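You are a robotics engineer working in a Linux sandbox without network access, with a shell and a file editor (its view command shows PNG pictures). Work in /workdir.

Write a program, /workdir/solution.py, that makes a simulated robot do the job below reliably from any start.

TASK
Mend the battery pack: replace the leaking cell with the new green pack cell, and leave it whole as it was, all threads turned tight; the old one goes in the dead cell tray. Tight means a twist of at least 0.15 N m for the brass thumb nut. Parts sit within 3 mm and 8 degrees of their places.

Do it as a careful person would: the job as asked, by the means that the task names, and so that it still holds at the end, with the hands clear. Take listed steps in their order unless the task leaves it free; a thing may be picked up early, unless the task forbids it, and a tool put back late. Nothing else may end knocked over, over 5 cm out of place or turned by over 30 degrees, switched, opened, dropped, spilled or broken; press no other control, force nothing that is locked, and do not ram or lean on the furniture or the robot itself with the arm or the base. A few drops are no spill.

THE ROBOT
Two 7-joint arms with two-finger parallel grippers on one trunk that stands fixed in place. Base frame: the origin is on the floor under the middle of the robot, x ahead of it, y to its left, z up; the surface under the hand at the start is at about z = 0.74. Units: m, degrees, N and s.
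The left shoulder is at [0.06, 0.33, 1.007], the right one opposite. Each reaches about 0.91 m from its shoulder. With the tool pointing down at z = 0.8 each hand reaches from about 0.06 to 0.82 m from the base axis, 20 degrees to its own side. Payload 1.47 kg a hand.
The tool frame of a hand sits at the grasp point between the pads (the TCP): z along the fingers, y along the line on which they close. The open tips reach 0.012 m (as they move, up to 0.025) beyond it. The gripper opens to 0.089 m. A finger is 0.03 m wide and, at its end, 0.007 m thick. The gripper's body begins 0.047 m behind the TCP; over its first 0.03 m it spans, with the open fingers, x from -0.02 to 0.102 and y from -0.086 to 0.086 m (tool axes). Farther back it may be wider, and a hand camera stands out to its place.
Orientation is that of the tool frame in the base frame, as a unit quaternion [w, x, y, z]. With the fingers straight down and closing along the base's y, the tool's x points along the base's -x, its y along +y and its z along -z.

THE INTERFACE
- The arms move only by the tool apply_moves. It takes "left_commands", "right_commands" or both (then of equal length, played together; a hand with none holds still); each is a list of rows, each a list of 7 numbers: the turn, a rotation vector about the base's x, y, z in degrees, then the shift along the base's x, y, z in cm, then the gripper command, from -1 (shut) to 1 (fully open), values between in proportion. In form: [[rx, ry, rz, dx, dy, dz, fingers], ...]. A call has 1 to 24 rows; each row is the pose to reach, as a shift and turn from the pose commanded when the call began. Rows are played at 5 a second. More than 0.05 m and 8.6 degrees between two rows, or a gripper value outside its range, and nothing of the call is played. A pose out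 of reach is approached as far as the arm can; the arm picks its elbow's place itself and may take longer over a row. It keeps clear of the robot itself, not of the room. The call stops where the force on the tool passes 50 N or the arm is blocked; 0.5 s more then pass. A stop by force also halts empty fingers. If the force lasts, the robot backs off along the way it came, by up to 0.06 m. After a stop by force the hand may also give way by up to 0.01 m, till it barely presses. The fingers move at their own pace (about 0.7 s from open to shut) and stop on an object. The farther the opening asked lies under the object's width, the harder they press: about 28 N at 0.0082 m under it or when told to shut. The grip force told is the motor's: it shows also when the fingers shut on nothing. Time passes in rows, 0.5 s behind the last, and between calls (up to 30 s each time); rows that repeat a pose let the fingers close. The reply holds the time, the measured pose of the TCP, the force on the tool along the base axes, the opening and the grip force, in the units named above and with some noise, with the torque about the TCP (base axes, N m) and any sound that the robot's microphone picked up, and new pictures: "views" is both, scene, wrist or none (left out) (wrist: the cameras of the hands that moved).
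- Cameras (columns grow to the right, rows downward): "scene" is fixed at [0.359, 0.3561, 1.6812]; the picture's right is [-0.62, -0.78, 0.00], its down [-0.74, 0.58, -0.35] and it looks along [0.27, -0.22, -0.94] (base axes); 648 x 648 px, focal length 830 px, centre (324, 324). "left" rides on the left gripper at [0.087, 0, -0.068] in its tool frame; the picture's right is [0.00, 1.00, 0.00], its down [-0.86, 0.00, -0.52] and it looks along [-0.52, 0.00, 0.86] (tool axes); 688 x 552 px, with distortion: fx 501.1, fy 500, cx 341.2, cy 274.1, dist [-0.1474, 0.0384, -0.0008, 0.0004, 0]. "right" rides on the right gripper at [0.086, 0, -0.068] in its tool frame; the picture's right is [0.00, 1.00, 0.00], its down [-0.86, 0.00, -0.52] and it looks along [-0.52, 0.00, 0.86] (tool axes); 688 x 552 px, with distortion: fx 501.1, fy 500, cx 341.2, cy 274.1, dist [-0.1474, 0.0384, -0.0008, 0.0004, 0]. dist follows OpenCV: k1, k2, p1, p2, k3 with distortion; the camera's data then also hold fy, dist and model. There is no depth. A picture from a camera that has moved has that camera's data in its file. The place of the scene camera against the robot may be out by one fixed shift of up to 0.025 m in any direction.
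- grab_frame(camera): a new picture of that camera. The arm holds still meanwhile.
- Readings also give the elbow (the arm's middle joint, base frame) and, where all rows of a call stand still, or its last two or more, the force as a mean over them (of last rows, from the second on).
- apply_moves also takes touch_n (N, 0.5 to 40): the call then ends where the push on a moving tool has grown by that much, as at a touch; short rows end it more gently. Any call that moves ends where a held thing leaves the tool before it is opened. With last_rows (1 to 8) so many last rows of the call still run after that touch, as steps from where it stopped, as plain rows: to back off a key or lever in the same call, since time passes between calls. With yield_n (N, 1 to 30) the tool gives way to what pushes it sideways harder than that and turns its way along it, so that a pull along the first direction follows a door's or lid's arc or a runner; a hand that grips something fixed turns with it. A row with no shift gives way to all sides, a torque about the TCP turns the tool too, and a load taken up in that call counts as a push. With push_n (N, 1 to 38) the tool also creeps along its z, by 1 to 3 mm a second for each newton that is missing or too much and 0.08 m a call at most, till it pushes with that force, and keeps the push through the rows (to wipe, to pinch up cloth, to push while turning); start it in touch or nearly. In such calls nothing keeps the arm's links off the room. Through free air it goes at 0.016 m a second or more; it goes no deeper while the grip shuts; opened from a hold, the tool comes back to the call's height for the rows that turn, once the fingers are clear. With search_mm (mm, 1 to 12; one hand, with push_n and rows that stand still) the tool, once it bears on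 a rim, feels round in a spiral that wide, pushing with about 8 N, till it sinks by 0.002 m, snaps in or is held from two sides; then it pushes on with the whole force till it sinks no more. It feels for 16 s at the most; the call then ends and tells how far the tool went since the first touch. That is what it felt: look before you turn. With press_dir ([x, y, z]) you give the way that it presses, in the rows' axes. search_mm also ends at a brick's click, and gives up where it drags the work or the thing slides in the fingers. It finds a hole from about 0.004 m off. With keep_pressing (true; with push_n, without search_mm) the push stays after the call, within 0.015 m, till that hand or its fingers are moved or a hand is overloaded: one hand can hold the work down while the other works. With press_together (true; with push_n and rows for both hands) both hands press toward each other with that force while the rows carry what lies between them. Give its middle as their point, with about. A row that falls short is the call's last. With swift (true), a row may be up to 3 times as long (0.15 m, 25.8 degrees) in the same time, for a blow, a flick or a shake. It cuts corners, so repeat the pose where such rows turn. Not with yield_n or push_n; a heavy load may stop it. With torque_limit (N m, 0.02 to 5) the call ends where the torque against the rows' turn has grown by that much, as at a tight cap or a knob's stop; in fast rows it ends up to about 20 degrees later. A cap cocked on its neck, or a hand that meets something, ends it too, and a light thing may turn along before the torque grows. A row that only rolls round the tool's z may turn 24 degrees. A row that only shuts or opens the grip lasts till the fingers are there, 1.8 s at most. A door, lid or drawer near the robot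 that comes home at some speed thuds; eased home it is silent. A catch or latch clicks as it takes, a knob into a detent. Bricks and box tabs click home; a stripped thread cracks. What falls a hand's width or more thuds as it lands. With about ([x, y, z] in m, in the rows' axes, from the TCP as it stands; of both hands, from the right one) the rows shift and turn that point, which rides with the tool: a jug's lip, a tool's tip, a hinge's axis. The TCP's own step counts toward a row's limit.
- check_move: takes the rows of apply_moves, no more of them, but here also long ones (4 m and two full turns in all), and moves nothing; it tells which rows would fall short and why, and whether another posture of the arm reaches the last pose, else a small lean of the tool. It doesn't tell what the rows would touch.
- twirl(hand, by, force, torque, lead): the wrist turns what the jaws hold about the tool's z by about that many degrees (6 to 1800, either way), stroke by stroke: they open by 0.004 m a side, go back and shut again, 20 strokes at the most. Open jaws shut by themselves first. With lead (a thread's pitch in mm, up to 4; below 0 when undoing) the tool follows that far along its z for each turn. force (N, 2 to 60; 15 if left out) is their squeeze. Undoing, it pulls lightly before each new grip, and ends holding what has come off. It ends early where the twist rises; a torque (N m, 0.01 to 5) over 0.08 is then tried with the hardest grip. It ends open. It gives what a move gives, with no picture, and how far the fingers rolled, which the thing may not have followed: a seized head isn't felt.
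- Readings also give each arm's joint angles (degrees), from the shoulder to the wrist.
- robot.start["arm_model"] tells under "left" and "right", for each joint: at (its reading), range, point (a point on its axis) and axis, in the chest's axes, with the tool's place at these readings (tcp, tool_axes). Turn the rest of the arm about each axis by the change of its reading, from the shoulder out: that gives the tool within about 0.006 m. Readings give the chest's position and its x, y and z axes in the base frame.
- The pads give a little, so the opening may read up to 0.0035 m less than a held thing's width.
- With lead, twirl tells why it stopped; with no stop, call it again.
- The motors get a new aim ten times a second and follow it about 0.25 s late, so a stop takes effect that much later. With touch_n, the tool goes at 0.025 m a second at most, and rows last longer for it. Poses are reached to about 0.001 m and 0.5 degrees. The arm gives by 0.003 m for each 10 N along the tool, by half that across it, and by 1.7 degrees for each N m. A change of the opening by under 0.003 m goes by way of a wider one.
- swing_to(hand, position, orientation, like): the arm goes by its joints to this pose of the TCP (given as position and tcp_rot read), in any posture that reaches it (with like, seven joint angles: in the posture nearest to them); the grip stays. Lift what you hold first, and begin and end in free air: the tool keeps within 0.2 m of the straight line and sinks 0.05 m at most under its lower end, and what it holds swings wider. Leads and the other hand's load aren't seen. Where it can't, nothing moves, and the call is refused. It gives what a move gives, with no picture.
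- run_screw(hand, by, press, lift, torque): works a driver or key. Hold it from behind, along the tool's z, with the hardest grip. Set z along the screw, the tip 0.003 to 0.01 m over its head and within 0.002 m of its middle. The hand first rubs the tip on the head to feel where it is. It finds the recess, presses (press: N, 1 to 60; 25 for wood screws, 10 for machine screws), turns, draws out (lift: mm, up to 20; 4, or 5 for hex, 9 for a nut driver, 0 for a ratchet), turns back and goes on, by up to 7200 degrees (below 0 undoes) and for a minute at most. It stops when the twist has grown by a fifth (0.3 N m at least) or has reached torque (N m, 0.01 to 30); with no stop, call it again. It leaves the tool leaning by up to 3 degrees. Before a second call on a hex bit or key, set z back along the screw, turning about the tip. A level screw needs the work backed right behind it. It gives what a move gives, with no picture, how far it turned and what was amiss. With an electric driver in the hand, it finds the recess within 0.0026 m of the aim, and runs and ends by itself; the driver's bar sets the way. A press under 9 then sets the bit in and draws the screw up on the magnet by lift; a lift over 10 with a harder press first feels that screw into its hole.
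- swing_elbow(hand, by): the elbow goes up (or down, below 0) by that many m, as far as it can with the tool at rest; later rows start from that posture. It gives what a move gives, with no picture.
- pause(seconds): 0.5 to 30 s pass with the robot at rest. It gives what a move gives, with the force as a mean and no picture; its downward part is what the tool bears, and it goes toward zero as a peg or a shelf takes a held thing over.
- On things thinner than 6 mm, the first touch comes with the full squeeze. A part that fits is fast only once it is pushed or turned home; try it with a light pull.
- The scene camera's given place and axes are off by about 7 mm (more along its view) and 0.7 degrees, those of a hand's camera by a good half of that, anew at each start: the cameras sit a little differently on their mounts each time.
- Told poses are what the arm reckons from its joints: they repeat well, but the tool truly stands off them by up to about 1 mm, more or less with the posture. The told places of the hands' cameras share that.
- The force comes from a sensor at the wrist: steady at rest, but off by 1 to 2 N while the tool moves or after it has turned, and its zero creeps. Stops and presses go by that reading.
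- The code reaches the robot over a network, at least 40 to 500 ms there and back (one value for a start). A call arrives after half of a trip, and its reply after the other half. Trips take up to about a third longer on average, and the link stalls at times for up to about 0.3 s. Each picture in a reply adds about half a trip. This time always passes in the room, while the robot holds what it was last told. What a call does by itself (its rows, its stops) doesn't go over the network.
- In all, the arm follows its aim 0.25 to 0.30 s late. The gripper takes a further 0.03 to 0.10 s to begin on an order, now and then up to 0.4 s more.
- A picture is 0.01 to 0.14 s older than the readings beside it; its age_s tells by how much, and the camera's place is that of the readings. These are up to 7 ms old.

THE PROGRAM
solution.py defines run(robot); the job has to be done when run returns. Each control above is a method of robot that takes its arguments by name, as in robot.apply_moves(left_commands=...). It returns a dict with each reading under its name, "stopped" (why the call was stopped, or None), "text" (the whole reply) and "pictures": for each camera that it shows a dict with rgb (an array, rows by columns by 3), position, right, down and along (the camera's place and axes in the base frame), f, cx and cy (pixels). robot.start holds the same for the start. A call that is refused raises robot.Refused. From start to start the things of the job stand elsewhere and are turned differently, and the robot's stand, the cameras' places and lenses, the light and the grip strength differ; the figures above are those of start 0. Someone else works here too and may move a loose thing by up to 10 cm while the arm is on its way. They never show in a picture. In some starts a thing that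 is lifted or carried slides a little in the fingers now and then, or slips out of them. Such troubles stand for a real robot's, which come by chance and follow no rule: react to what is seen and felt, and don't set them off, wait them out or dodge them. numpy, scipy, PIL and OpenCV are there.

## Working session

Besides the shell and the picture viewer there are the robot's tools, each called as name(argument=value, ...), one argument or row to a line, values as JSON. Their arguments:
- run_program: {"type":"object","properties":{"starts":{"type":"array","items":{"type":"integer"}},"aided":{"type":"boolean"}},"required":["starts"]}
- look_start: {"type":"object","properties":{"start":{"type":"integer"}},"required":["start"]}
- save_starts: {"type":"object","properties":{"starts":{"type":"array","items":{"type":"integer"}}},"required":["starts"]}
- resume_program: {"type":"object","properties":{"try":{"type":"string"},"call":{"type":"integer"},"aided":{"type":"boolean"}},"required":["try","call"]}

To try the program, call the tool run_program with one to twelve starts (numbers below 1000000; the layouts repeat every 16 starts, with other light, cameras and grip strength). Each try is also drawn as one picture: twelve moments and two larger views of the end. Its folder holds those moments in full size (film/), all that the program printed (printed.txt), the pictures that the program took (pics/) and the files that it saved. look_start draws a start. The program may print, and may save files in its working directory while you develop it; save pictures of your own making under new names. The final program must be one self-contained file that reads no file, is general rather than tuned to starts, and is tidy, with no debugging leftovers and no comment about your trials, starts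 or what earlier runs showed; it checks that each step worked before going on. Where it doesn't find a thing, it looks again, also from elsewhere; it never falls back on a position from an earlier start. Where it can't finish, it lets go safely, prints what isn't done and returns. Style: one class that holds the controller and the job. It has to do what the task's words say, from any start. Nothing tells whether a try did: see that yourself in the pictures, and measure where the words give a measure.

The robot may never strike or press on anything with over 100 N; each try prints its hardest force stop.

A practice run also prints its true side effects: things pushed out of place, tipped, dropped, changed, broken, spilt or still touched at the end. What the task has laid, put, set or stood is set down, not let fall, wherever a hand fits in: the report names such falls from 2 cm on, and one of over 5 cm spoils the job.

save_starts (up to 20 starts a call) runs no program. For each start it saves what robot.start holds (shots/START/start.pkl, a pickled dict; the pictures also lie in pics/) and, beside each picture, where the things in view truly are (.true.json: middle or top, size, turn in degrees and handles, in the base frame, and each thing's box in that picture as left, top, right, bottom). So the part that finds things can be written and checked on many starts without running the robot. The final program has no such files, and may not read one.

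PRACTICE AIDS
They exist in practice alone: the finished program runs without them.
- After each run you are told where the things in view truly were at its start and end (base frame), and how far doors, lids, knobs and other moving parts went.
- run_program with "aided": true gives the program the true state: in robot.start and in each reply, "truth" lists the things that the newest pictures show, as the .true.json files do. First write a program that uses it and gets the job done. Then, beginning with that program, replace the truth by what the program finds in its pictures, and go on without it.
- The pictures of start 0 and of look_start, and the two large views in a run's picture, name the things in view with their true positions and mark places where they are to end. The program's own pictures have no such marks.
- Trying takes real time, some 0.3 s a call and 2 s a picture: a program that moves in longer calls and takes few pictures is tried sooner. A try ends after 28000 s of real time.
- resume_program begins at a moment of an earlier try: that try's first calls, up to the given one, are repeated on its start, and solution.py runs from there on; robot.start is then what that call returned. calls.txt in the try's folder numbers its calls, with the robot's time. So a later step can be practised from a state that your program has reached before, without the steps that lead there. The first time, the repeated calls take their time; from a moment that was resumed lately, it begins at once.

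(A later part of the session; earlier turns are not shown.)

```bash
cd /workdir; cat src/d_map.py src/e_plan.py
```

```text
    # The map

    def cell_of(self, points):
        index = np.floor((points[..., :2] - MAP_CORNER) / MAP_CELL).astype(int)
        return tuple(np.moveaxis(np.clip(index, 0, np.array(MAP_SHAPE) - 1), -1, 0))

    def distances(self, mask):
        """How far each cell of the map is from the mask."""
        return cv2.distanceTransform((~mask).astype(np.uint8), cv2.DIST_L2, 3) * MAP_CELL

    def balance(self, views):
        """Sets the gains that make the table a medium grey."""
        pixels = np.vstack([cv2.blur(view.rgb, (7, 7))[::7, ::7].reshape(-1, 3) for view in views])
        pixels = pixels[(pixels.min(1) > 0.7 * pixels.max(1)) & (pixels.mean(1) > 60)]
        tint = np.median(pixels / pixels[:, 1:2], 0)
        self.white = 150 / np.median(pixels[:, 1]) / tint

    def bare(self, view):
        """The mask of the pixels that show the bare table."""
        even = view.rgb * self.white.astype(np.float32)
        red, green, blue = cv2.split(np.log(cv2.GaussianBlur(even, (0, 0), 2.5) + 6))
        sharp = cv2.GaussianBlur(even[..., 1], (0, 0), 1.2)
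        rough = cv2.morphologyEx(sharp, cv2.MORPH_GRADIENT, np.ones((3, 3))) > 0.14 * sharp
        grey = (abs(red - blue) < 0.04) & (abs(red + blue - 2 * green) < 0.06)
        mask = (grey & (sharp > 70) & (sharp < 240) & ~rough).astype(np.uint8)
        mask = cv2.morphologyEx(mask, cv2.MORPH_OPEN, np.ones((9, 9)))
        _, labels, stats, _ = cv2.connectedComponentsWithStats(mask)
        large = (stats[:, cv2.CC_STAT_AREA] > 12000)[labels] & (mask > 0)
        return cv2.erode(large.astype(np.uint8), np.ones((5, 5))) > 0

    def carve(self, views):
        """Maps the bare table, and how high all else can be, from the sight lines to the table."""
        rows, columns = np.mgrid[1:MAP_SHAPE[0]:3, 1:MAP_SHAPE[1]:3]
        places = MAP_CORNER + (np.dstack([rows, columns]) + 0.5) * MAP_CELL
        room = np.ones(rows.shape, np.float32)
        for view in views:
            bare = self.bare(view).astype(np.uint8)
            for height in np.arange(0, min(0.25, view.camera[2, 3] - self.table - 0.05), 0.01):
                points = np.dstack([places, np.full(rows.shape, self.table + height)])
                pixels = self.project(view, points).astype(np.float32)
                free = cv2.remap(bare, pixels, None, cv2.INTER_NEAREST) > 0
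                room[free] = np.minimum(room[free], height)
        ground = cv2.morphologyEx((room == 0).astype(np.uint8), cv2.MORPH_OPEN, np.ones((2, 2)))
        labels = cv2.connectedComponents(ground)[1]
        ground = (ground > 0) & (labels == np.argmax(np.bincount(labels.ravel(), ground.ravel())))
        columns = np.flatnonzero(ground.sum(0) > 5)
        if not len(columns):
            raise RuntimeError('the table is not to be seen')
        self.wall = MAP_CORNER[1] + 3 * MAP_CELL * (columns[-1] + 1)
        for column in columns:
            room[:np.argmax(ground[:, column]), column] = 0
        # Left of the table is a wall. Elsewhere only the leaflet, which leans back, is taller
        # than the instruments.
        room[:, :columns[0]] = INSTRUMENT_HEIGHT
        slope = room.copy()
        for row in range(1, len(room)):
            slope[row] = np.minimum(slope[row], slope[row - 1] + 3 * MAP_CELL * LEAFLET_SLOPE)
        limit = np.clip(slope, INSTRUMENT_HEIGHT, LEAFLET_HEIGHT)
        room[:, :columns[-1] + 1] = np.minimum(room, limit)[:, :columns[-1] + 1]
        self.ground, self.room = (np.kron(coarse, np.ones((3, 3), coarse.dtype))
                                  for coarse in (ground, room))
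        taken = self.distances(self.relief(self.things) > 0)
        self.ground |= taken == 0
        self.room[taken < 0.012] = 0

    def relief(self, things):
        """The heights of the things' tops, as a map."""
        heights = np.zeros(MAP_SHAPE, np.float32)
        for thing in things:
            layer = np.zeros(MAP_SHAPE, np.float32)
            for solid, _ in self.solids([thing]):
                hull = cv2.convexHull(np.transpose(self.cell_of(solid)[::-1]).astype(np.int32))
                cv2.fillConvexPoly(layer, hull, float(solid[:, 2].max() - self.table))
            heights = np.maximum(heights, layer)
        return heights

    # Planning

    def field(self, things):
        """For each level over the map, how far it is to the things or to anything else there."""
        heights = np.maximum(self.room, self.relief(things))
        levels = [self.distances(heights > 0)]
        for level in range(1, LEVELS):
            levels.append(np.minimum(self.distances(heights > level * LEVEL_STEP),
                                     levels[-1] + 0.8 * LEVEL_STEP))
        return np.array(levels)

    def clearance(self, field, poses, points):
        """How far the points stay clear at each pose; below zero the more of them run in."""
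        results = [np.zeros(0)]
        for chunk in np.array_split(np.reshape(poses, (-1, 4, 4)), len(poses) // 400 + 1):
            world = chunk[:, None, :3, 3] + points @ chunk[:, :3, :3].transpose(0, 2, 1)
            level = np.clip((world[..., 2] - self.table) // LEVEL_STEP, 0, len(field) - 1)
            gaps = field[(level.astype(int), *self.cell_of(world))]
            results.append(gaps.min(1) - 0.2 * (gaps == 0).mean(1))
        return np.concatenate(results)

    def reach(self, poses, side='left'):
        """How much farther the arm could stretch at each pose."""
        axis = poses[:, :3, 2]
        gap = SHOULDERS[side] - poses[:, :3, 3] - WRIST_HEIGHT * axis
        across = norm(np.cross(gap, axis), axis=1) - WRIST_OFFSET
        return ARM_LENGTH - np.hypot(across, (gap * axis).sum(1))

    def merit(self, field, poses, points, enough=0.015):
        """Rates poses of the left hand by their clearance, reach, lean and the wrist's ease."""
        poses = np.array(poses)
        yaw = np.degrees(np.arctan2(poses[:, 1, 0], poses[:, 0, 0]))
        yaw = (yaw - LEAST_YAW['left']) % 360 + LEAST_YAW['left']
        strain = abs(yaw - np.clip(yaw, WORKING_YAWS[0], WORKING_YAWS[-1]))
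        wrist = self.wall - 0.095 - poses[:, 1, 3] - WRIST_HEIGHT * poses[:, 1, 2]
        spare = np.min([self.clearance(field, poses, points), self.reach(poses), wrist], 0)
        # The wrist copes best with a steep lean when it lies to the right of the fingers.
        lean = norm(poses[:, :2, 2], axis=1)
        awkward = np.maximum(lean - 0.45, 0) * (lean + poses[:, 1, 2])
        return np.minimum(spare, enough) - 4e-4 * strain - 0.01 * lean - 0.1 * awkward

    def body(self, opening, load=None):
        """Points of the hand, and of a thing with the given pose in it."""
        points = [lattice(hand_solids(opening))]
        if load:
            thing, place = load
            points.append(placed(place, lattice([solid for solid, _ in thing.shape])))
        return np.vstack(points)

    def choose(self, poses, merits):
        """The best pose that the left hand can get to, passing over those of earlier attempts."""
        order = np.argsort(-merits)[:12]
        good = np.sum(merits[order] >= min(merits.max() - 0.004, 0.004))
        for index in np.roll(order, -(self.attempt // 2 % good)):
            if self.can_reach(left=poses[index]):
                return poses[index]
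        return poses[order[0]]

    def travel(self, goal):
        """Takes the left hand up, over and down to goal by a short way that is clear."""
        if alike(self.hand(), frame(*goal[:2, 3], self.hand()[2, 3], *figures(goal)[3:]), 0.006, 4):
            self.move(goal)
            return
        if self.elbows([self.hand()])[0, 0] < 1:
            self.unfold()
        field = self.field(self.others([self.held]))
        points = self.body(self.reading['left_grip_width'], self.held and (self.held, self.held.place))
        # Lower down, the hand could meet a thing that has been moved since it was seen.
        safe = goal[2, 3] - placed(goal, points)[:, 2].min() + PACK_TOP + 0.008
        routes = []
        for height in (0.07, 0.1, 0.13, 0.16, 0.2, 0.26, 0.33):
            first, last = (raised(pose, max(self.table + height - pose[2, 3], 0))
                           for pose in (self.hand(), goal))
            middle = (first + last)[:3, 3] / 2
            for spot in (None, first[:3, 3], last[:3, 3], middle, (0.48, 0.22, middle[2])):
                turning = [] if spot is None else [frame(*spot, *figures(pose)[3:])
                                                   for pose in (first, last)]
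                stops = [first, *turning, last]
                path = np.array([pose for leg in zip(stops, stops[1:])
                                 for pose in self.between(*leg, step=0.02)])
                spare = min(self.clearance(field, path, points).min(), self.reach(path).min() + 0.01)
                cost = 2e-5 * len(path) + 0.003 * height + 0.002 * (height < safe)
                routes.append((min(spare, 0.02) - cost, stops))
        stops = max(routes, key=lambda route: route[0])[1]
        low = np.clip(self.table + safe - goal[2, 3], 0, (stops[-1] - goal)[2, 3])
        for stop in (*stops, raised(goal, low)):
            if not alike(stop, self.hand(), 0.012, 1):
                self.move(stop, step=0.014 if self.held else 0.03)
        if low and self.move(goal, step=0.005, touch_n=8):
            self.base.lost = True
            self.ground &= self.relief([self.held] if self.held else []) == 0
            raise RuntimeError('something is in the way of the hand')

    def viewpoint(self, place, height, yaws=WORKING_YAWS):
        """A clear pose of the left hand, that high over the table, with the place in view."""
        poses = [frame(*place[:2, 3], self.table + height, yaw, lean) @ frame(0.05 - 0.35 * height)
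                 for yaw in yaws for lean in (0, 20)]
        turns = np.array([abs(self.yaw(pose) - self.yaw(self.hand())) for pose in poses])
        merits = self.merit(self.field(self.others([self.held])), poses, self.body(0.04), 0.03)
        return poses[np.argmax(merits - 1e-5 * turns)]

    def span(self, thing):
        """How wide the fingers open to take a thing; on the table there is more room."""
        return thing.opening + 0.004 * (self.lowest(thing, self.pose(thing)) < 0.003)

    def grasps(self, thing, fitting):
        """The poses in which the hand can take a thing, and a price for each."""
        pose = self.pose(thing)
        if thing.colour == 'brass' and pose[2, 2] < 0.95:
            return self.tipping_grasps(thing)
        yaws = range(0, 360, 30) if thing.colour == 'brass' else (0, 180)
        free = thing.on == 'table' and thing.slender
        leans = (0, -10, 10, -20, 20) if free else (0,)
        shares = np.linspace(-0.45, 0.45, 7) if free and not fitting else (0,)
        shifts = np.ptp(thing.body[:, 0]) * np.array(shares)
        ways = np.array(list(product(shifts, yaws, leans)))
        return pose @ np.array([frame(shift, 0, thing.grip - FINGERTIP, yaw, lean) @ frame(z=FINGERTIP)
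                                for shift, yaw, lean in ways]), 0.05 * abs(ways[:, 0])

    def tipping_grasps(self, nut):
        """Leaning grasps on a toppled nut, priced by the tilt that is left when it is set down."""
        pose = self.pose(nut)
        centre, low = placed(pose, nut.middle), self.table + self.lowest(nut, pose)
        heading = np.degrees(np.arctan2(pose[1, 2], pose[0, 2]))
        poses = []
        for turn, lean in product(range(0, 360, 30 if pose[2, 2] < -0.95 else 180), (-20, 0, 50)):
            tip = frame(*centre, heading + turn, lean) @ frame(-0.003 - 1e-4 * lean)
            height = max(low + 0.0015 + 0.015 * abs(tip[2, 0]), centre[2] - 0.004)
            poses.append(tip @ frame(z=FINGERTIP + (height - tip[2, 3]) / tip[2, 2]))
        pitches = np.array([pitch_of(inv(hand) @ pose) for hand in poses])
        return np.array(poses), 4e-4 * abs(pitches + np.clip(-pitches, *LEAN_RANGE))

    def grasp(self, thing, fitting=False):
        """The hand's pose on a thing, in the thing's axes; with fitting, good for its place too."""
        (poses, prices), points = self.grasps(thing, fitting), self.body(self.span(thing))
        ignored = self.group(self.base if thing.on == 'pack' else thing)
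        merits = self.merit(self.field(self.others(ignored) + thing.snags), poses, points) - prices
        if fitting:
            around = self.field(self.others([thing, *self.group(self.base)]))
            merits += self.merit(around, self.base.place @ thing.home @ inv(self.pose(thing)) @ poses, points)
        turns = np.array([abs(self.yaw(pose) - self.yaw(self.hand())) for pose in poses])
        return inv(self.pose(thing)) @ self.choose(poses, merits - 2e-6 * turns)

    def stances(self):
        """Poses of the right hand with its fingertips in a corner of the open pack, best first."""
        corners = [(x * sign_x, y * sign_y, PACK_FLOOR) for x, y, sign_x, sign_y
                   in product((0.05, 0.056), (0.031, 0.038), (-1, 1), (-1, 1))]
        poses = np.array([
            frame(*tip, azimuth + 180 - 90 * side, 0, lean * side) @ frame(z=FINGERTIP)
            for tip, azimuth, lean, side in product(
                placed(self.base.place, np.array(corners)), range(-180, -74, 15), (35, 42, 50), (1, -1))])
        lids = [thing for thing in (self.cover, *self.nuts) if thing.on == 'pack']
        field, points = self.field(self.others(lids)), self.body(0)
        high = points[points[:, 2] > 0.02]
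        tips = self.clearance(field, poses, points)
        rest = np.minimum(*(self.clearance(field, poses @ frame(z=back), high) for back in (0, 0.07)))
        left = cKDTree(np.vstack([
            placed(self.base.place @ part.home @ frame(z=part.grip), lattice(hand_solids(part.opening)[:-1]))
            for part in (self.board, *self.bars)]))
        merits = (2 * np.minimum(tips, 0.004) + np.minimum(rest, 0.012)
                  + np.minimum(self.reach(poses, 'right'), 0.02) - 0.006 * poses[:, 1, 2])
        best = np.argsort(-merits)[:200]
        gaps = np.array([left.query(placed(poses[index], high[::3]))[0].min() for index in best])
        return poses[best[np.argsort(-merits[best] - 0.3 * np.minimum(gaps, 0.04))]]

    def parking(self, thing):
        """Poses of the hand that set the thing down on free table, and their merits."""
        things = self.others([thing]) + [obstacle([box(0.055, 0.04, 0, 0.04)], self.pose(self.new_cell))]
        if self.old_cell.on in (None, 'pack'):
            things.append(obstacle(hand_solids(0), self.stances()[0]))
        if self.cover.on == 'pack' and thing is not self.cover and self.new_cell.on != 'pack':
            poses, merits = self.parking(self.cover)
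            things.append(obstacle([box(0.085, 0.072, 0, 0.07)], poses[np.argmax(merits)]))
        in_hand = thing.place if thing is self.held else frame(z=-thing.grip)
        lean = frame(pitch=np.clip(-pitch_of(in_hand), *LEAN_RANGE))
        low = self.table + self.lowest(thing, lean @ in_hand)
        hand = frame(*-placed(lean @ in_hand, thing.middle)[:2], -low) @ lean
        footprint = lattice([thing.body * (1, 1, 0)])
        free = self.distances(~self.ground | (self.relief(things) > 0))
        places = MAP_CORNER + MAP_CELL * (5 * np.argwhere(free[::5, ::5] > footprint[:, 1].max()) + 0.5)
        places = places[(places[:, 0] > 0.3) & (places[:, 1] > self.base.place[1, 3] - 0.2)]
        spots = np.repeat([frame(z=self.table, yaw=yaw) for yaw in range(0, 360, 15)], len(places), 0)
        spots[:, :2, 3] = np.tile(places, (24, 1))
        offset = spots[:, :2, 3] - self.base.place[:2, 3]
        bother = 0.03 * norm(offset, axis=1) + 0.03 * np.maximum(-offset[:, 1], 0)
        if len(thing.rests) > 1:
            # What can roll is kept away from the table's edge.
            edge = MAP_CORNER[0] + MAP_CELL * np.argmax(self.ground.sum(1) > 20)
            bother += 0.1 * np.maximum(edge + 0.15 - spots[:, 0, 3], 0)
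        margins = np.minimum(self.clearance(free[None], spots, footprint), 0.02) - bother
        best = np.argsort(-margins)[:1500]
        poses = spots[best] @ hand
        merits = self.merit(self.field(things), poses, self.body(thing.opening + 0.01), 0.02)
        turns = abs(np.array([self.yaw(pose) for pose in poses]) - self.yaw(self.hand()))
        return poses, merits + margins[best] - 5e-6 * turns

    def sweep(self, nut):
        """The widest range of yaws through which the hand can turn on a nut."""
        centre = (self.base.place @ nut.home @ frame(z=nut.grip))[:3, 3]
        merits = self.merit(self.field(self.others([nut, *self.group(self.base)])),
                            [frame(*centre, yaw) for yaw in WORKING_YAWS], self.body(nut.opening))
        clear = merits >= min(0.008, np.median(merits))
        runs = np.split(WORKING_YAWS[clear], np.flatnonzero(np.diff(np.flatnonzero(clear)) > 1) + 1)
        widest = max(runs, key=len)
        if len(widest) < 4:
            raise RuntimeError('there is no room to turn the thumb nut')
        return float(widest[0]), float(widest[-1])
```

```bash
cd /workdir; cat src/c_see.py; cat dev/t.sh dev/f.sh dev/lg.sh
```

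```text
    # Where things are

    def pose(self, thing):
        if thing.on == 'pack':
            return self.base.place @ thing.place
        return self.hand() @ thing.place if thing.on == 'hand' else thing.place

    def leave(self, thing, on):
        """Notes that a thing now rests, where it is, on the table, the pack or who knows what."""
        pose = self.pose(thing)
        thing.on, thing.place = on, inv(self.base.place) @ pose if on == 'pack' else pose
        if thing is self.held:
            self.held = None

    def note(self, thing, pose):
        """Notes that a loose thing was found in this pose, if there is one; tells whether there is."""
        if pose is not None:
            thing.on, thing.place, thing.lost = 'table', pose, False
        return pose is not None

    def lowest(self, thing, pose):
        """The height over the table of the thing's lowest point in that pose."""
        return min(placed(pose, solid)[:, 2].min() for solid, _ in thing.shape) - self.table

    def upright(self, part):
        """Whether a part stands flat on the table."""
        return abs(placed(self.pose(part), part.body * (1, 1, 0))[:, 2] - self.table).max() < 0.003

    def group(self, thing):
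        """The thing and all that moves with it."""
        return [thing] + [part for part in self.things if thing is self.base and part.on == 'pack']

    def solids(self, things):
        return [(placed(self.pose(thing), solid), colour)
                for thing in things if thing.on for solid, colour in thing.shape]

    def others(self, things):
        everything = self.things + [self.right_hand] * bool(self.right_hand)
        return [other for other in everything if not any(other is thing for thing in things)]

    # Seeing

    def snap(self):
        picture = self.call('grab_frame', camera='left')['pictures']['left']
        camera = frame(*picture['position'])
        axes = np.transpose([picture['right'], picture['down'], picture['along']])
        camera[:3, :3] = Rotation.from_matrix(axes).as_matrix()
        fingers = [placed(self.hand(), solid)
                   for solid in hand_solids(self.reading['left_grip_width'])[:8]]
        return SimpleNamespace(
            rgb=picture['rgb'].astype(np.float32), camera=camera, fingers=fingers, mixes={},
            focus=np.array([picture['f'], picture.get('fy', picture['f'])]),
            centre=np.array([picture['cx'], picture['cy']]),
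            dist=np.array(picture.get('dist', np.zeros(5))))

    def project(self, view, points, mount=None):
        camera = view.camera @ (self.mount if mount is None else mount)
        local = (points - camera[:3, 3]) @ camera[:3, :3]
        x, y = np.moveaxis(local[..., :2] / np.maximum(local[..., 2:], 0.005), -1, 0)
        square = np.minimum(x * x + y * y, 1.5)
        k1, k2, p1, p2, k3 = view.dist
        scale = 1 + square * (k1 + square * (k2 + square * k3))
        x_near, y_near = np.clip(x, -1.2, 1.2), np.clip(y, -1.2, 1.2)
        cross = 2 * x_near * y_near
        bent = [x * scale + p1 * cross + p2 * (square + 2 * x_near ** 2),
                y * scale + p2 * cross + p1 * (square + 2 * y_near ** 2)]
        return np.stack(bent, -1) * view.focus + view.centre

    def on_level(self, view, pixels, height):
        """The places at that height over the table which the pixels show."""
        camera = view.camera @ self.mount
        flat = (np.reshape(pixels, (-1, 1, 2)) - view.centre) / view.focus
        flat = cv2.undistortPoints(flat, np.eye(3), view.dist)[:, 0]
        rays = np.c_[flat, np.ones(len(flat))] @ camera[:3, :3].T
        drop = self.table + height - camera[2, 3]
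        return camera[:2, 3] + rays[:, :2] * drop / np.minimum(rays[:, 2:], -0.05)

    def outline(self, view, solid):
        """Points about four pixels apart on a solid's silhouette, and its direction there."""
        camera = view.camera @ self.mount
        local = (solid - camera[:3, 3]) @ camera[:3, :3]
        flat = local[:, :2] / np.maximum(local[:, 2:], 0.005) * view.focus
        hull = cv2.convexHull(flat.astype(np.float32), returnPoints=False).ravel()
        ahead = np.roll(hull, -1)
        counts = np.clip(norm(flat[ahead] - flat[hull], axis=1) // 4, 1, 60).astype(int)
        sides = np.repeat(solid[ahead] - solid[hull], counts, 0)
        shares = np.concatenate([(np.arange(count) + 0.5) / count for count in counts])
        return np.repeat(solid[hull], counts, 0) + sides * shares[:, None], sides

    def paint(self, mask, pixels, rim=0):
        polygon = [np.round(np.clip(pixels, -9999, 9999)).astype(np.int32)]
        cv2.fillPoly(mask, polygon, 1)
        if rim:
            cv2.polylines(mask, polygon, True, 1, 2 * rim)

    def covered(self, view, solids, rim=0):
        """The mask of the pixels that the solids take up."""
        mask = np.zeros(view.rgb.shape[:2], np.uint8)
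        for solid in solids:
            self.paint(mask, self.project(view, self.outline(view, solid)[0]), rim)
        return mask > 0

    def tinted(self, view, colour):
        """The mask of the pixels that have this colour."""
        if 'hsv' not in view.mixes:
            even = cv2.GaussianBlur(view.rgb * self.white.astype(np.float32), (0, 0), 1)
            view.mixes['hsv'] = cv2.split(cv2.cvtColor(even, cv2.COLOR_RGB2HSV))
        hue, saturation, value = view.mixes['hsv']
        if colour == 'dark':
            return value < 85
        _, (low, high), least = COLOURS[colour]
        return ((hue - low) % 360 < high - low) & (saturation > least) & (value > 25)

    def edges(self, view, pose, shape, front, reach):
        """Looks across the unhidden outline of a shape for the edges of its colours.

        Gives for each point of the outline: the point, the outward direction in the picture,
        the pixel of the edge, whether there is one and whether the point can be seen.
        """
        hidden = self.covered(view, view.fingers, 7).astype(np.uint8)
        own, size = np.zeros_like(hidden), np.array(hidden.shape[::-1])
        middle = shape[0][0].mean(0)
        centre = placed(pose, middle)
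        facing = np.sign(pose[:3, 2] @ (view.camera[:3, 3] - centre))
        eye = placed(inv(pose), view.camera[:3, 3])
        # Higher solids hide lower ones, and nearer ones those of the same height.
        layers = [(centre[2] + np.max(facing * (solid - middle)[:, 2]) - 1e-4 * norm(solid.mean(0) - eye),
                   placed(pose, solid), colour, own) for solid, colour in shape]
        layers += [(solid[:, 2].max(), solid, None, hidden) for solid in front]
        marks = []
        for _, solid, colour, mask in sorted(layers, key=lambda layer: -layer[0]):
            points, sides = self.outline(view, solid)
            pixels = self.project(view, points)
            if colour:
                along = self.project(view, points + 1e-3 * sides) - pixels
                out = along[:, ::-1] * (1, -1) / (norm(along, axis=1, keepdims=True) + 1e-12)
                column, row = np.clip(pixels, 0, size - 1).astype(int).T
                inside = np.all((pixels > 3) & (pixels < size - 4), 1)
                offset, found = self.steepest(view, colour, pixels, out, reach)
                mark = (points, out, pixels + out * offset[:, None], found,
                        inside & (hidden[row, column] == 0))
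                marks.append([entry[own[row, column] == 0] for entry in mark])
            self.paint(mask, pixels, 2)
        return [np.concatenate(column) for column in zip(*marks)]

    def steepest(self, view, colour, pixels, out, reach):
        """How far out from each pixel the colour falls off most, and whether it clearly does."""
        if colour not in view.mixes:
            mix = view.rgb @ (COLOURS[colour][0] * self.white).astype(np.float32)
            view.mixes[colour] = cv2.GaussianBlur(mix, (0, 0), 0.8)
        offsets = np.arange(-reach - 2, reach + 3)
        grid = (pixels[:, None] + out[:, None] * offsets[:, None]).astype(np.float32)
        line = cv2.remap(view.mixes[colour], grid, None, cv2.INTER_LINEAR,
                         borderMode=cv2.BORDER_REPLICATE)
        fall = (line[:, :-2] - line[:, 2:]) / 2
        best = np.argmax(fall[:, 1:-1], 1) + 1
        before, peak, after = (fall[np.arange(len(fall)), best + k] for k in (-1, 0, 1))
        fine = np.clip((before - after) / np.minimum(2 * (before - 2 * peak + after), -1e-6), -1, 1)
        return best - 1 - reach + fine, (peak > 4) & (peak >= before) & (peak >= after)

    def fit(self, things, views, slack, start=None, mount_slack=(0,) * 6, reaches=(16, 8, 4, 3)):
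        """Shifts a rigid group of things until its outlines lie on the edges in the views.

        Gives the first thing's pose, the share of the visible outline that lies on an edge, the
        share of the outline that is visible and a score by which to compare fits. With
        mount_slack it also corrects the camera.
        """
        first = things[0]
        start = self.pose(first) if start is None else start
        shape = [(placed(np.eye(4) if thing is first else thing.place, solid), colour)
                 for thing in things for solid, colour in thing.shape]
        front = [solid for solid, _ in self.solids(self.others(things))]
        mount, scale = self.mount, np.r_[slack, mount_slack]
        state, nudges = np.zeros(12), 1e-3 * np.eye(12)[scale > 0]
        axes = frame(*placed(start, first.middle), np.degrees(np.arctan2(-start[0, 1], start[1, 1])))
        rest = inv(axes) @ start

        def poses(state):
            return axes @ frame(*(state * scale)[:6]) @ rest, mount @ frame(*(state * scale)[6:])

        def misses(state):
            pose, camera = poses(state)
            return np.concatenate([
                ((self.project(view, placed(pose, points), camera) - edge) * out).sum(1)
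                for view, (points, out, edge) in zip(views, marks)])

        for reach in reaches:
            pose, self.mount = poses(state)
            marks, visible = [], []
            for view in views:
                points, out, edge, found, seen = self.edges(view, pose, shape, front, reach)
                used = found & seen
                marks.append((placed(inv(pose), points[used]), out[used], edge[used]))
                visible += list(seen)
            for soft in (reach, reach / 3, max(reach / 8, 0.6)):
                miss = misses(state)
                slope = np.array([misses(state + nudge) - miss for nudge in nudges]) * 1e3
                weighted = slope / (1 + (miss / soft) ** 2)
                state[scale > 0] -= np.linalg.solve(weighted @ slope.T + 4 * np.eye(len(slope)),
                                                    weighted @ miss + 4 * state[scale > 0])
        pose, self.mount = poses(state)
        hits = np.sum(abs(misses(state)) < 1.5)
        return SimpleNamespace(pose=pose, support=hits / max(np.sum(visible), 25),
                               seen=np.mean(visible), score=hits - 0.3 * np.sum(visible))

    def either_way(self, thing, views, slack, fits):
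        """The best fits done again both ways round: only from the right spot does that show."""
        return [self.fit(self.group(thing), views, slack, fit.pose @ frame(yaw=turn))
                for fit in sorted(fits, key=lambda fit: -fit.score)[:2] for turn in (0, 180)]

    def patches(self, thing, view, colour):
        """The mask of the pixels in a colour that no other known thing accounts for."""
        same = [solid for solid, tint in self.solids(self.others(self.group(thing))) if tint == colour]
        return self.tinted(view, colour) & ~self.covered(view, same + view.fingers, 4)

    def guesses(self, thing, view):
        """Poses in which the thing could stand on the table, from patches of its colour and size."""
        shell = self.cover if thing is self.base and self.cover.on == 'pack' else thing
        mask = self.patches(thing, view, shell.colour).astype(np.uint8)
        mask = cv2.morphologyEx(mask, cv2.MORPH_CLOSE, np.ones((5, 5)))
        body = shell.body if shell is thing else placed(shell.place, shell.body)
        size, middle = np.ptp(body, axis=0), (body.min(0) + body.max(0)) / 2
        wanted, inland = np.sort(size[:2]), self.distances(self.ground)
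        for contour in cv2.findContours(mask, cv2.RETR_EXTERNAL, cv2.CHAIN_APPROX_NONE)[0]:
            places = self.on_level(view, contour, middle[2]).astype(np.float32)
            centre, sides, angle = cv2.minAreaRect(places)
            if (np.all((np.sort(sides) > 0.65 * wanted) & (np.sort(sides) < 1.3 * wanted + size[2]))
                    and inland[self.cell_of(np.array(centre))] < wanted[0] / 2 + 0.015):
                angle += 90 * (sides[0] < sides[1])
                for turn in (0, 180) if wanted[1] > 1.3 * wanted[0] else (0, 90, 180, 270):
                    yield frame(*centre, self.table, angle + turn) @ frame(-middle[0])

    def find(self, thing, views, least=0.55):
        """The pose of a thing that stands anywhere on the table in the views, or None."""
        fits = []
        for view in views:
            fits += self.either_way(thing, [view], thing.slack, [
                self.fit(self.group(thing), [view], thing.slack, guess) for guess in self.guesses(thing, view)])
        fits = [fit for fit in fits if fit.support > least and fit.seen > 0.5]
        if thing is self.base and self.origin is not None:
            fits = [fit for fit in fits if fit.pose[:2, 0] @ self.origin[:2, 0] > 0]
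        return max(fits, key=lambda fit: fit.support * (1 + fit.seen)).pose if fits else None

    def likelihood(self, part, view):
        """For each pixel, how much it speaks for or against showing the part."""
        weights = np.select([self.covered(view, view.fingers, 4), self.tinted(view, part.colour)],
                            [0, 0.3], -1).astype(np.float32)
        mask = self.patches(part, view, part.colour).astype(np.uint8)
        largest = norm(np.ptp(part.body, axis=0)) * view.focus[0] / (view.camera[2, 3] - self.table - 0.1)
        for contour in cv2.findContours(mask, cv2.RETR_EXTERNAL, cv2.CHAIN_APPROX_NONE)[0]:
            if 5 < np.ptp(contour, axis=0).max() < largest:
                cv2.fillConvexPoly(weights, cv2.convexHull(contour), 1)
        return cv2.GaussianBlur(weights, (0, 0), 2)

    def tumbles(self, part, views):
        """Poses at any height and tilt in which a part covers patches of its colour in all views."""
        random, body = np.random.default_rng(self.attempt), part.body - part.middle
        ends, radius = body[random.integers(len(body), size=(2, 80))], norm(body, axis=1).max()
        points = ends[0] + (ends[1] - ends[0]) * random.random((80, 1)) ** 3
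        tops = np.maximum(self.relief(self.others([part])), np.minimum(self.room, 0.03))
        tops = cv2.dilate(tops, np.ones((int(2 * radius / MAP_CELL),) * 2)) + 0.008
        offshore = self.distances(self.ground) > 0.03
        weights, seeds = [self.likelihood(part, view) for view in views], []
        for view, weight in zip(views, weights):
            pixels = np.argwhere(weight > 0.5)[:, ::-1]
            if len(pixels):
                heights = part.middle[2] + np.maximum(random.uniform(-0.04, 0.08, (1500, 1)), 0)
                places = self.on_level(view, random.choice(pixels, 1500), heights)
                seeds += list(np.c_[places, self.table + heights, random.uniform(0, 360, 1500)])

        def rate(rows):
            turns = Rotation.from_euler('ZYX', rows[:, 3:], degrees=True).as_matrix()
            low = rows[:, 2] + (turns[:, 2] @ body.T).min(1) - self.table
            rows[:, 2] += np.clip(low, 0, tops[self.cell_of(rows)]) - low
            world = rows[:, None, :3] + points @ turns.transpose(0, 2, 1)
            return -1e3 * offshore[self.cell_of(rows)] + sum(
                cv2.remap(weight, self.project(view, world).astype(np.float32), None, cv2.INTER_NEAREST).mean(1)
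                / norm(rows[:, :3] - view.camera[:3, 3], axis=1) for view, weight in zip(views, weights))

        for pitch in part.rests if seeds else ():
            rows = np.c_[seeds, np.tile((pitch, 0), (len(seeds), 1))]
            rows = rows[np.argsort(-rate(rows))[:100:5]]
            for spread in 0.75 ** np.arange(12):
                steps = random.normal(size=(len(rows), 60, 6)) * random.integers(2, size=(len(rows), 60, 6))
                steps[:, 0] = 0
                brood = rows[:, None] + steps * spread * (*[0.25 * radius] * 3, 15, 120 * radius, 120 * radius)
                rows = brood[range(len(rows)), rate(brood.reshape(-1, 6)).reshape(-1, 60).argmax(1)]
            rows = rows[np.argsort(-rate(rows))[:10:2]]
            for row, turn in product(rows[rate(rows) > 0], (0, 180)):
                yield frame(*row) @ frame(yaw=turn) @ frame(*-part.middle)

    def locate(self, part, views):
        """The pose of a part that lies anyhow in the views, or None."""
        fits = [self.fit([part], views, FALLEN, start, reaches=(24, 16, 8, 4, 3))
                for start in (*self.tumbles(part, views), *self.guesses(part, views[0]))]
        fits = [fit for fit in fits + self.either_way(part, views, FALLEN, fits)
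                if fit.support > 0.5 and fit.seen > 0.3 and self.lowest(part, fit.pose) > -0.0025]
        if not fits:
            return None
        pose = max(fits, key=lambda fit: fit.score).pose
        if part.slender:
            pose = frame(*placed(pose, part.middle), *figures(pose)[3:5]) @ frame(*-part.middle)
        return pose
#!/bin/bash
# t.sh run k before after [width]: the lines round the k-th TROUBLE
n=$(grep -n TROUBLE /workdir/runs/$1/log.txt | sed -n $2p | cut -d: -f1)
sed -n $((n-$3)),$((n+$4))p /workdir/runs/$1/log.txt | grep -v "every row\|VIEW\|settle" | sed -E 's/ t=[0-9.]+//; s/(<[a-z_]+)<[a-z_<]+/\1/; s/ T[-0-9.]+ / /; s/stopped in row ([0-9]+) \((left|right) hand\):?/r\1/; s/(\.[0-9]{4})[0-9]+/\1/g' | cut -c1-${5:-200}
#!/bin/bash
# f.sh run firstline lastline [width]
sed -n $2,$3p /workdir/runs/$1/log.txt | grep -v "every row is in reach\|tuck<\|examine<\|<examine" | sed -E 's/<go//; s/ t=[0-9.]+//; s/stopped in row ([0-9]+) \((left|right) hand\):?/r\1/; s/ j[-0-9,]+//; s/(<[a-z_]+)<[a-z_<]+/\1/' | cut -c1-${4:-175}
#!/bin/bash
# lg.sh run from to : compact log between two call numbers
awk -v a=$2 -v b=$3 '{ if ($1 ~ /^[0-9]+$/) n=$1; if (n>=a && n<=b) print }' /workdir/runs/$1/log.txt | grep -v "check time\|every row is in reach" | sed -E 's/ T[-0-9.e]+ / /; s/<go//; s/ t=[0-9.]+//; s/stopped in row ([0-9]+) \((left|right) hand\):?/r\1/; s/(\.[0-9]{4})[0-9]+/\1/g' | cut -c1-${4:-170}
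```

```bash
cd /workdir; grep -n "TROUBLE\|INJECT\|MADE ROOM" runs/034_start32/log.txt | cut -c1-220; dev/t.sh 034_start32 4 45 25 230
```

```text
243:TROUBLE the thumb nut slipped out of the fingers
297:TROUBLE the thumb nut is nowhere to be seen
343:TROUBLE the thumb nut is nowhere to be seen
378:INJECT thumb nut [0.6632 0.2014 0.8433 | -107.4 -28.7 -0.0]
381:TROUBLE the thumb nut slipped out of the fingers
422:TROUBLE stopped in row 2 (left hand): the force on the tool passed its limit at 55 N (the readings are from after the stop); the commanded pose is now the measured one
457:TROUBLE stopped in row 2 (left hand): the force on the tool passed its limit at 51 N (the readings are from after the stop); the commanded pose is now the measured one
492:TROUBLE stopped in row 2 (left hand): the arm was blocked (hand on something outside); the commanded pose is now the measured one
527:TROUBLE stopped in row 2 (left hand): the arm was blocked (hand on something outside); the commanded pose is now the measured one
   locate thumb nut v[37] None 48 ['0.00/0.00/0'] [([0.589, 0.24, 0.813], 156.0, 83), ([0.517, 0.137, 0.809], -111.0, 0)]
188 move<travel [8] l[0.4295 0.1196 1.0601 | -44.8 15.2 0.2] F[-0.2, -0.3, -0.6] w0.06 sw36 j108,28,-95,96,20,99,145 cpu4.4
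   locate thumb nut v[38] None 48 ['0.08/0.07/1'] [([0.589, 0.24, 0.813], 156.0, 83), ([0.517, 0.137, 0.809], -111.0, 0)]
190 move<travel [9] l[0.4203 0.3303 1.0596 | -25.3 14.9 -0.2] F[-0.4, -0.4, -0.7] w0.06 sw32 j110,28,-121,112,14,95,138 cpu3.6
   locate thumb nut v[39] None 48 ['0.00/0.00/0'] [([0.589, 0.24, 0.813], 156.0, 83), ([0.517, 0.137, 0.809], -111.0, 0)]
TROUBLE the thumb nut is nowhere to be seen
192 move<recover [2] l[0.4203 0.3301 1.0596 | -25.3 14.9 -0.2] F[-0.5, -0.1, -0.5] w0.06 sw32 j110,28,-121,112,14,95,138 cpu4.2
193 tuck<move swing_elbow['left', -0.0240] l[0.4203 0.3301 1.0598 | -25.3 14.9 -0.2] F[-0.2, 0.0, -0.7] w0.06 sw42 j101,35,-118,111,20,98,131
194 move<travel [9] l[0.5818 0.2457 0.9412 | -44.8 0.1 0.2] F[-0.2, -0.4, -0.3] w0.06 sw34 j71,33,-75,104,34,70,121
196 move<travel [14] l[0.6095 0.2459 0.9401 | -135.1 -0.2 -0.2] F[0.5, -1.5, 0.5] w0.06 sw23 j53,27,-53,98,23,68,38
198 tuck<move swing_elbow['left', -0.0206] l[0.6094 0.2458 0.9403 | -135.1 -0.2 -0.2] F[0.8, -1.3, 0.4] w0.06 sw34 j61,34,-66,97,33,71,32
199 tuck<move swing_elbow['left', -0.0137] l[0.6095 0.2459 0.9405 | -135.1 -0.2 -0.2] F[0.5, -1.5, 0.5] w0.06 sw39 j64,39,-72,96,38,74,29
200 move<travel [16] l[0.6055 0.2139 0.9410 | 120.1 0.1 0.1] F[0.6, -1.3, 0.4] w0.06 sw22 j56,27,-53,97,23,67,-63
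   locate thumb nut v[40, 41, 42] [0.5909 0.2424 0.8149 | -110.0 -83.2 -3.5] 52 ['0.61/1.00/46'] [([0.589, 0.24, 0.813], 156.0, 83), ([0.517, 0.137, 0.809], -111.0, 0)]
202 fingers<reach_for [2] l[0.6055 0.2140 0.9408 | 120.1 0.1 0.1] F[0.9, -1.4, 0.6] w0.036 sw22 j56,27,-53,97,23,67,-63 cpu15.3
   chose [0.5941 0.2498 0.8341 | -113.6 -20.0 0.0] [-0.006  -0.0078 -0.0196 -0.0376]
204 move<travel [20] l[0.5938 0.2493 0.8989 | -113.6 -20.2 -0.1] F[0.6, -1.2, 0.4] w0.036 sw39 j50,41,-66,96,53,85,39
   fit thumb nut(table) v[43] [0.5870 0.2342 0.8138 | -110.4 -83.2 -3.5] sup 0.68 seen 1.00 d [-0.0000 -0.0003 0.0003 | -0.1 0.0 -0.4]
207 move<creep [14, 2.5] l[0.5935 0.2503 0.8345 | -114.1 -20.1 -0.1] F[0.1, 0.2, 0.1] w0.036 sw40 j49,46,-62,99,58,80,35
   fit thumb nut(table) v[44] [0.5874 0.2346 0.8138 | -110.5 -83.2 -3.5] sup 0.47 seen 1.00 d [-0.0001 0.0002 0.0006 | -0.0 0.0 -0.0]
211 load<grip pause[0.5] l[0.5949 0.2505 0.8338 | -114.2 -20.1 -0.1] F[0.1, 0.1, 0.0] w0.036 sw40 j48,46,-61,98,58,80,35
212 fingers<grip [2] l[0.5949 0.2505 0.8338 | -114.2 -20.1 -0.1] F[0.2, -0.1, 0.1] w0.024 sw40 j48,46,-61,98,58,80,35
213 feel<pick_up [17, 20] l[0.5945 0.2504 0.8540 | -114.2 -20.1 -0.1] F[0.3, 0.0, -0.5] w0.024 sw39 j49,44,-62,98,56,81,36
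214 load<pick_up pause[0.5] l[0.5945 0.2505 0.8537 | -114.2 -20.1 -0.1] F[0.2, 0.1, -0.4] w0.024 sw39 j49,45,-62,98,56,81,36
215 move<pick_up [3] l[0.5946 0.2503 0.8659 | -114.2 -20.1 -0.1] F[-0.1, 0.1, -0.4] w0.024 sw39 j49,44,-63,97,55,82,37
   gauge thumb nut v45 [0.0096 0.0000 -0.0248 | 0.0 -63.1 0.0] d[0. 0. 0.] sup 0.27 score -2/2
   chose [0.6868 0.1754 0.7637 | -105.0 55.0 0.0] [0.022  0.022  0.0217 0.0217]
218 move<travel [9] l[0.6616 0.1954 0.8695 | -107.3 34.5 0.3] F[-0.4, 0.0, -1.1] w0.024 sw69 j72,71,-78,86,37,67,72
219 tuck<move swing_elbow['left', 0.0893] l[0.6614 0.1956 0.8692 | -107.5 34.4 -0.0] F[-0.4, -0.1, -0.8] w0.024 sw36 j60,49,-51,88,1,59,92
INJECT thumb nut [0.6632 0.2014 0.8433 | -107.4 -28.7 -0.0]
220 move<travel [4] l[0.6875 0.1760 0.8709 | -104.7 55.2 0.3] F[-0.6, 0.0, -0.7] w0.0276 sw48 j60,66,-55,68,-6,72,102 HEARD thud
221 move<travel [3] l[0.6874 0.1762 0.8707 | -104.8 55.2 0.2] F[-0.6, 0.0, -0.5] w0.0 sw48 j60,66,-55,68,-6,72,102
TROUBLE the thumb nut slipped out of the fingers
222 fingers<recover [2] l[0.6874 0.1762 0.8707 | -104.8 55.2 0.2] F[-0.6, 0.1, -0.5] w0.004 sw48 j60,66,-55,68,-6,72,102
223 tuck<move swing_elbow['left', 0.0286] l[0.6873 0.1759 0.8705 | -104.8 55.2 0.2] F[-0.4, -0.2, -0.8] w0.004 sw33 j53,60,-40,68,-21,74,110
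224 move<recover [12] l[0.6871 0.1756 0.9712 | -104.7 55.2 0.3] F[-0.5, -0.1, -0.9] w0.004 sw33 j53,53,-42,63,-22,82,103
225 fingers<search [2] l[0.6871 0.1756 0.9710 | -104.8 55.2 0.2] F[-0.3, -0.2, -0.9] w0.06 sw33 j53,53,-42,63,-22,82,103
226 move<travel [3] l[0.6866 0.2101 0.9411 | -104.8 55.2 0.2] F[-0.4, 0.0, -0.6] w0.06 sw32 j54,51,-42,73,-24,74,105
227 tuck<move swing_elbow['left', -0.0106] l[0.6864 0.2103 0.9413 | -104.7 55.1 0.3] F[-0.4, -0.1, -0.9] w0.06 sw37 j57,53,-48,73,-19,73,103
228 move<travel [10] l[0.6858 0.2100 0.9413 | -75.0 0.2 0.3] F[-0.4, 0.1, -0.5] w0.06 sw22 j33,39,-34,72,21,75,105
230 tuck<move swing_elbow['left', -0.0084] l[0.6859 0.2104 0.9401 | -75.1 -0.2 0.1] F[-0.3, 0.5, -0.3] w0.06 sw27 j37,41,-42,72,27,76,102
231 move<travel [11] l[0.7043 0.2034 0.9483 | -135.0 20.2 0.0] F[-0.1, -0.4, -0.3] w0.06 sw22 j44,36,-38,83,5,57,57
233 tuck<move swing_elbow['left', -0.0330] l[0.7043 0.2033 0.9483 | -134.9 20.2 0.1] F[-0.3, -0.5, -0.1] w0.06 sw41 j58,46,-61,82,26,60,45
234 tuck<move swing_elbow['left', -0.0141] l[0.7044 0.2036 0.9484 | -134.9 20.2 0.0] F[0.0, -0.3, -0.2] w0.06 sw46 j60,50,-66,82,32,62,42
235 move<travel [21] l[0.6914 0.1709 0.9403 | 90.0 -0.1 0.2] F[-0.1, 0.3, -0.4] w0.06 sw23 j34,43,-34,65,23,78,-87
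   locate thumb nut v[46, 47, 48] None 44 ['0.81/0.14/29'] [([0.746, 0.44, 0.747], 167.0, 180), ([0.517, 0.137, 0.809], -111.0, 0)]
237 tuck<move swing_elbow['left', -0.0093] l[0.6921 0.1702 0.9403 | 90.2 -0.1 0.2] F[-0.1, 0.1, -0.1] w0.06 sw29 j38,45,-40,64,28,80,-89 cpu13.7
238 move<travel [15] l[0.6196 0.0797 1.0704 | 180.0 22.1 -0.2] F[-0.2, -0.9, 0.1] w0.06 sw30 j86,27,-73,93,21,58,12
   locate thumb nut v[49] None 0 [] [([0.746, 0.44, 0.747], 167.0, 180), ([0.517, 0.137, 0.809], -111.0, 0)]
240 move<travel [8] l[0.7400 0.2206 1.0697 | -179.9 26.8 0.0] F[0.2, -0.8, 0.2] w0.06 sw33 j52,35,-60,79,33,56,-8 cpu1.1
   locate thumb nut v[50] [0.7459 0.4414 0.7475 | -77.2 2.3 -178.8] 52 ['0.90/1.00/35'] [([0.746, 0.44, 0.747], 167.0, 180), ([0.517, 0.137, 0.809], -111.0, 0)]
242 tuck<move swing_elbow['left', -0.0141] l[0.7399 0.2206 1.0700 | -179.9 26.8 0.0] F[-0.1, -0.7, -0.1] w0.06 sw43 j56,40,-70,78,43,60,-12 cpu6.7
243 move<travel [9] l[0.7622 0.4508 1.0705 | -150.4 20.0 -0.2] F[0.0, -0.6, -0.1] w0.06 sw51 j22,50,-65,53,43,78,4
```

```bash
cd /workdir; dev/f.sh 034_start32 400 460 230; sed -n 225,300p runs/034_start32/log.txt | grep -v "every row" | cut -c1-200 | grep -n "locate\|TROUBLE\|gauge\|chose" 
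```

```text
239 VIEW 49 search<retrace
   locate thumb nut v[49] None 0 [] [([0.746, 0.44, 0.747], 167.0, 180), ([0.517, 0.137, 0.809], -111.0, 0)]
240 move<travel [8] l[0.7400 0.2206 1.0697 | -179.9 26.8 0.0] F[0.2, -0.8, 0.2] T0.09 w0.06 sw33 cpu1.1
241 VIEW 50 search<retrace
   locate thumb nut v[50] [0.7459 0.4414 0.7475 | -77.2 2.3 -178.8] 52 ['0.90/1.00/35'] [([0.746, 0.44, 0.747], 167.0, 180), ([0.517, 0.137, 0.809], -111.0, 0)]
TROUBLE r2 the force on the tool passed its limit at 55 N (the readings are from after the stop); the commanded pose is now the measured one
260 move<recover [6] l[0.7444 0.4499 0.9912 | -70.8 22.2 9.9] F[-0.7, -1.1, -0.8] T0.01 w0.06 sw46
   locate thumb nut v[53, 54, 55] None 44 ['0.59/0.12/12'] [([0.746, 0.44, 0.747], 167.0, 180), ([0.517, 0.137, 0.809], -111.0, 0)]
270 move<travel [15] l[0.6189 0.0773 1.0693 | 179.8 22.0 0.3] F[-0.3, -0.9, 0.3] T0.09 w0.06 sw32
271 VIEW 56 search<retrace
   locate thumb nut v[56] None 0 [] [([0.746, 0.44, 0.747], 167.0, 180), ([0.517, 0.137, 0.809], -111.0, 0)]
272 move<travel [8] l[0.7405 0.2202 1.0694 | -179.9 26.8 0.0] F[-0.2, -1.1, 0.2] T0.12 w0.06 sw35 cpu1.0
273 VIEW 57 search<retrace
   locate thumb nut v[57] [0.7464 0.4394 0.7508 | 163.3 0.1 178.7] 52 ['0.91/1.00/36'] [([0.746, 0.44, 0.747], 167.0, 180), ([0.517, 0.137, 0.809], -111.0, 0)]
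TROUBLE r2 the force on the tool passed its limit at 51 N (the readings are from after the stop); the commanded pose is now the measured one
291 move<recover [7] l[0.7427 0.4532 1.0116 | -70.2 23.3 11.5] F[-0.9, -1.6, 0.0] T0.04 w0.06 sw47
14:   gauge thumb nut v13 [0.0021 -0.0003 -0.0367 | 0.0 -1.0 -0.0] d[ 2.7 -0.3 -8.6] sup 0.38 score 5/14
15:   chose [0.6702 0.1723 0.7775 | -45.0 1.0 0.0] [0.0349 0.0346 0.0346 0.0346]
18:TROUBLE the thumb nut slipped out of the fingers
31:   locate thumb nut v[14, 15, 16] None 48 ['0.49/1.00/33'] [([0.589, 0.24, 0.813], 156.0, 83), ([0.517, 0.137, 0.809], -111.0, 0)]
35:   locate thumb nut v[17] None 48 ['0.00/0.00/0'] [([0.589, 0.24, 0.813], 156.0, 83), ([0.517, 0.137, 0.809], -111.0, 0)]
39:   locate thumb nut v[18] None 52 ['0.48/0.56/5'] [([0.589, 0.24, 0.813], 156.0, 83), ([0.517, 0.137, 0.809], -111.0, 0)]
44:   locate thumb nut v[19] None 48 ['0.00/0.00/0'] [([0.589, 0.24, 0.813], 156.0, 83), ([0.517, 0.137, 0.809], -111.0, 0)]
49:   locate thumb nut v[20] None 48 ['0.00/0.00/0'] [([0.589, 0.24, 0.813], 156.0, 83), ([0.517, 0.137, 0.809], -111.0, 0)]
53:   locate thumb nut v[21] None 48 ['0.00/0.00/0'] [([0.589, 0.24, 0.813], 156.0, 83), ([0.517, 0.137, 0.809], -111.0, 0)]
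56:   locate thumb nut v[22] [0.3922 -0.1064 0.7545 | -17.0 -86.7 179.5] 48 ['0.72/0.68/15'] [([0.589, 0.24, 0.813], 156.0, 83), ([0.517, 0.137, 0.809], -111.0, 0)]
66:   locate thumb nut v[23, 24, 25] None 44 ['0.64/0.11/16'] [([0.589, 0.24, 0.813], 156.0, 83), ([0.517, 0.137, 0.809], -111.0, 0)]
71:   locate thumb nut v[26] None 48 ['0.00/0.00/0'] [([0.589, 0.24, 0.813], 156.0, 83), ([0.517, 0.137, 0.809], -111.0, 0)]
72:TROUBLE the thumb nut is nowhere to be seen
```

```bash
cd /workdir; ls runs/034_start32/; ls runs/034_start32/v | tail -20; cat dev/show.py
```

```text
calls.txt
film
film.png
log.txt
pics
printed.txt
solution.py
state00_0.bin
state01_46.bin
state02_46.bin
state03_351.bin
v
064.pkl
064.png
065.pkl
065.png
066.pkl
066.png
067.pkl
067.png
068.pkl
068.png
069.pkl
069.png
070.pkl
070.png
071.pkl
071.png
072.pkl
072.png
073.pkl
073.png
import sys; sys.path.insert(0,'/workdir/dev')
from off import *
f=sys.argv[1]; sc=float(sys.argv[2]); cols=int(sys.argv[3])
ims=[]
for n in map(int,sys.argv[4:]):
    v=load('runs/'+f,abs(n)); m=mender(0,v); im=draw(m,v) if n>0 else np.clip(v.rgb*m.white,0,255).astype(np.uint8).copy()
    cv2.putText(im,str(abs(n)),(5,30),0,1,(255,255,0),2); ims.append(im)
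sheet(ims,cols,sc)
```

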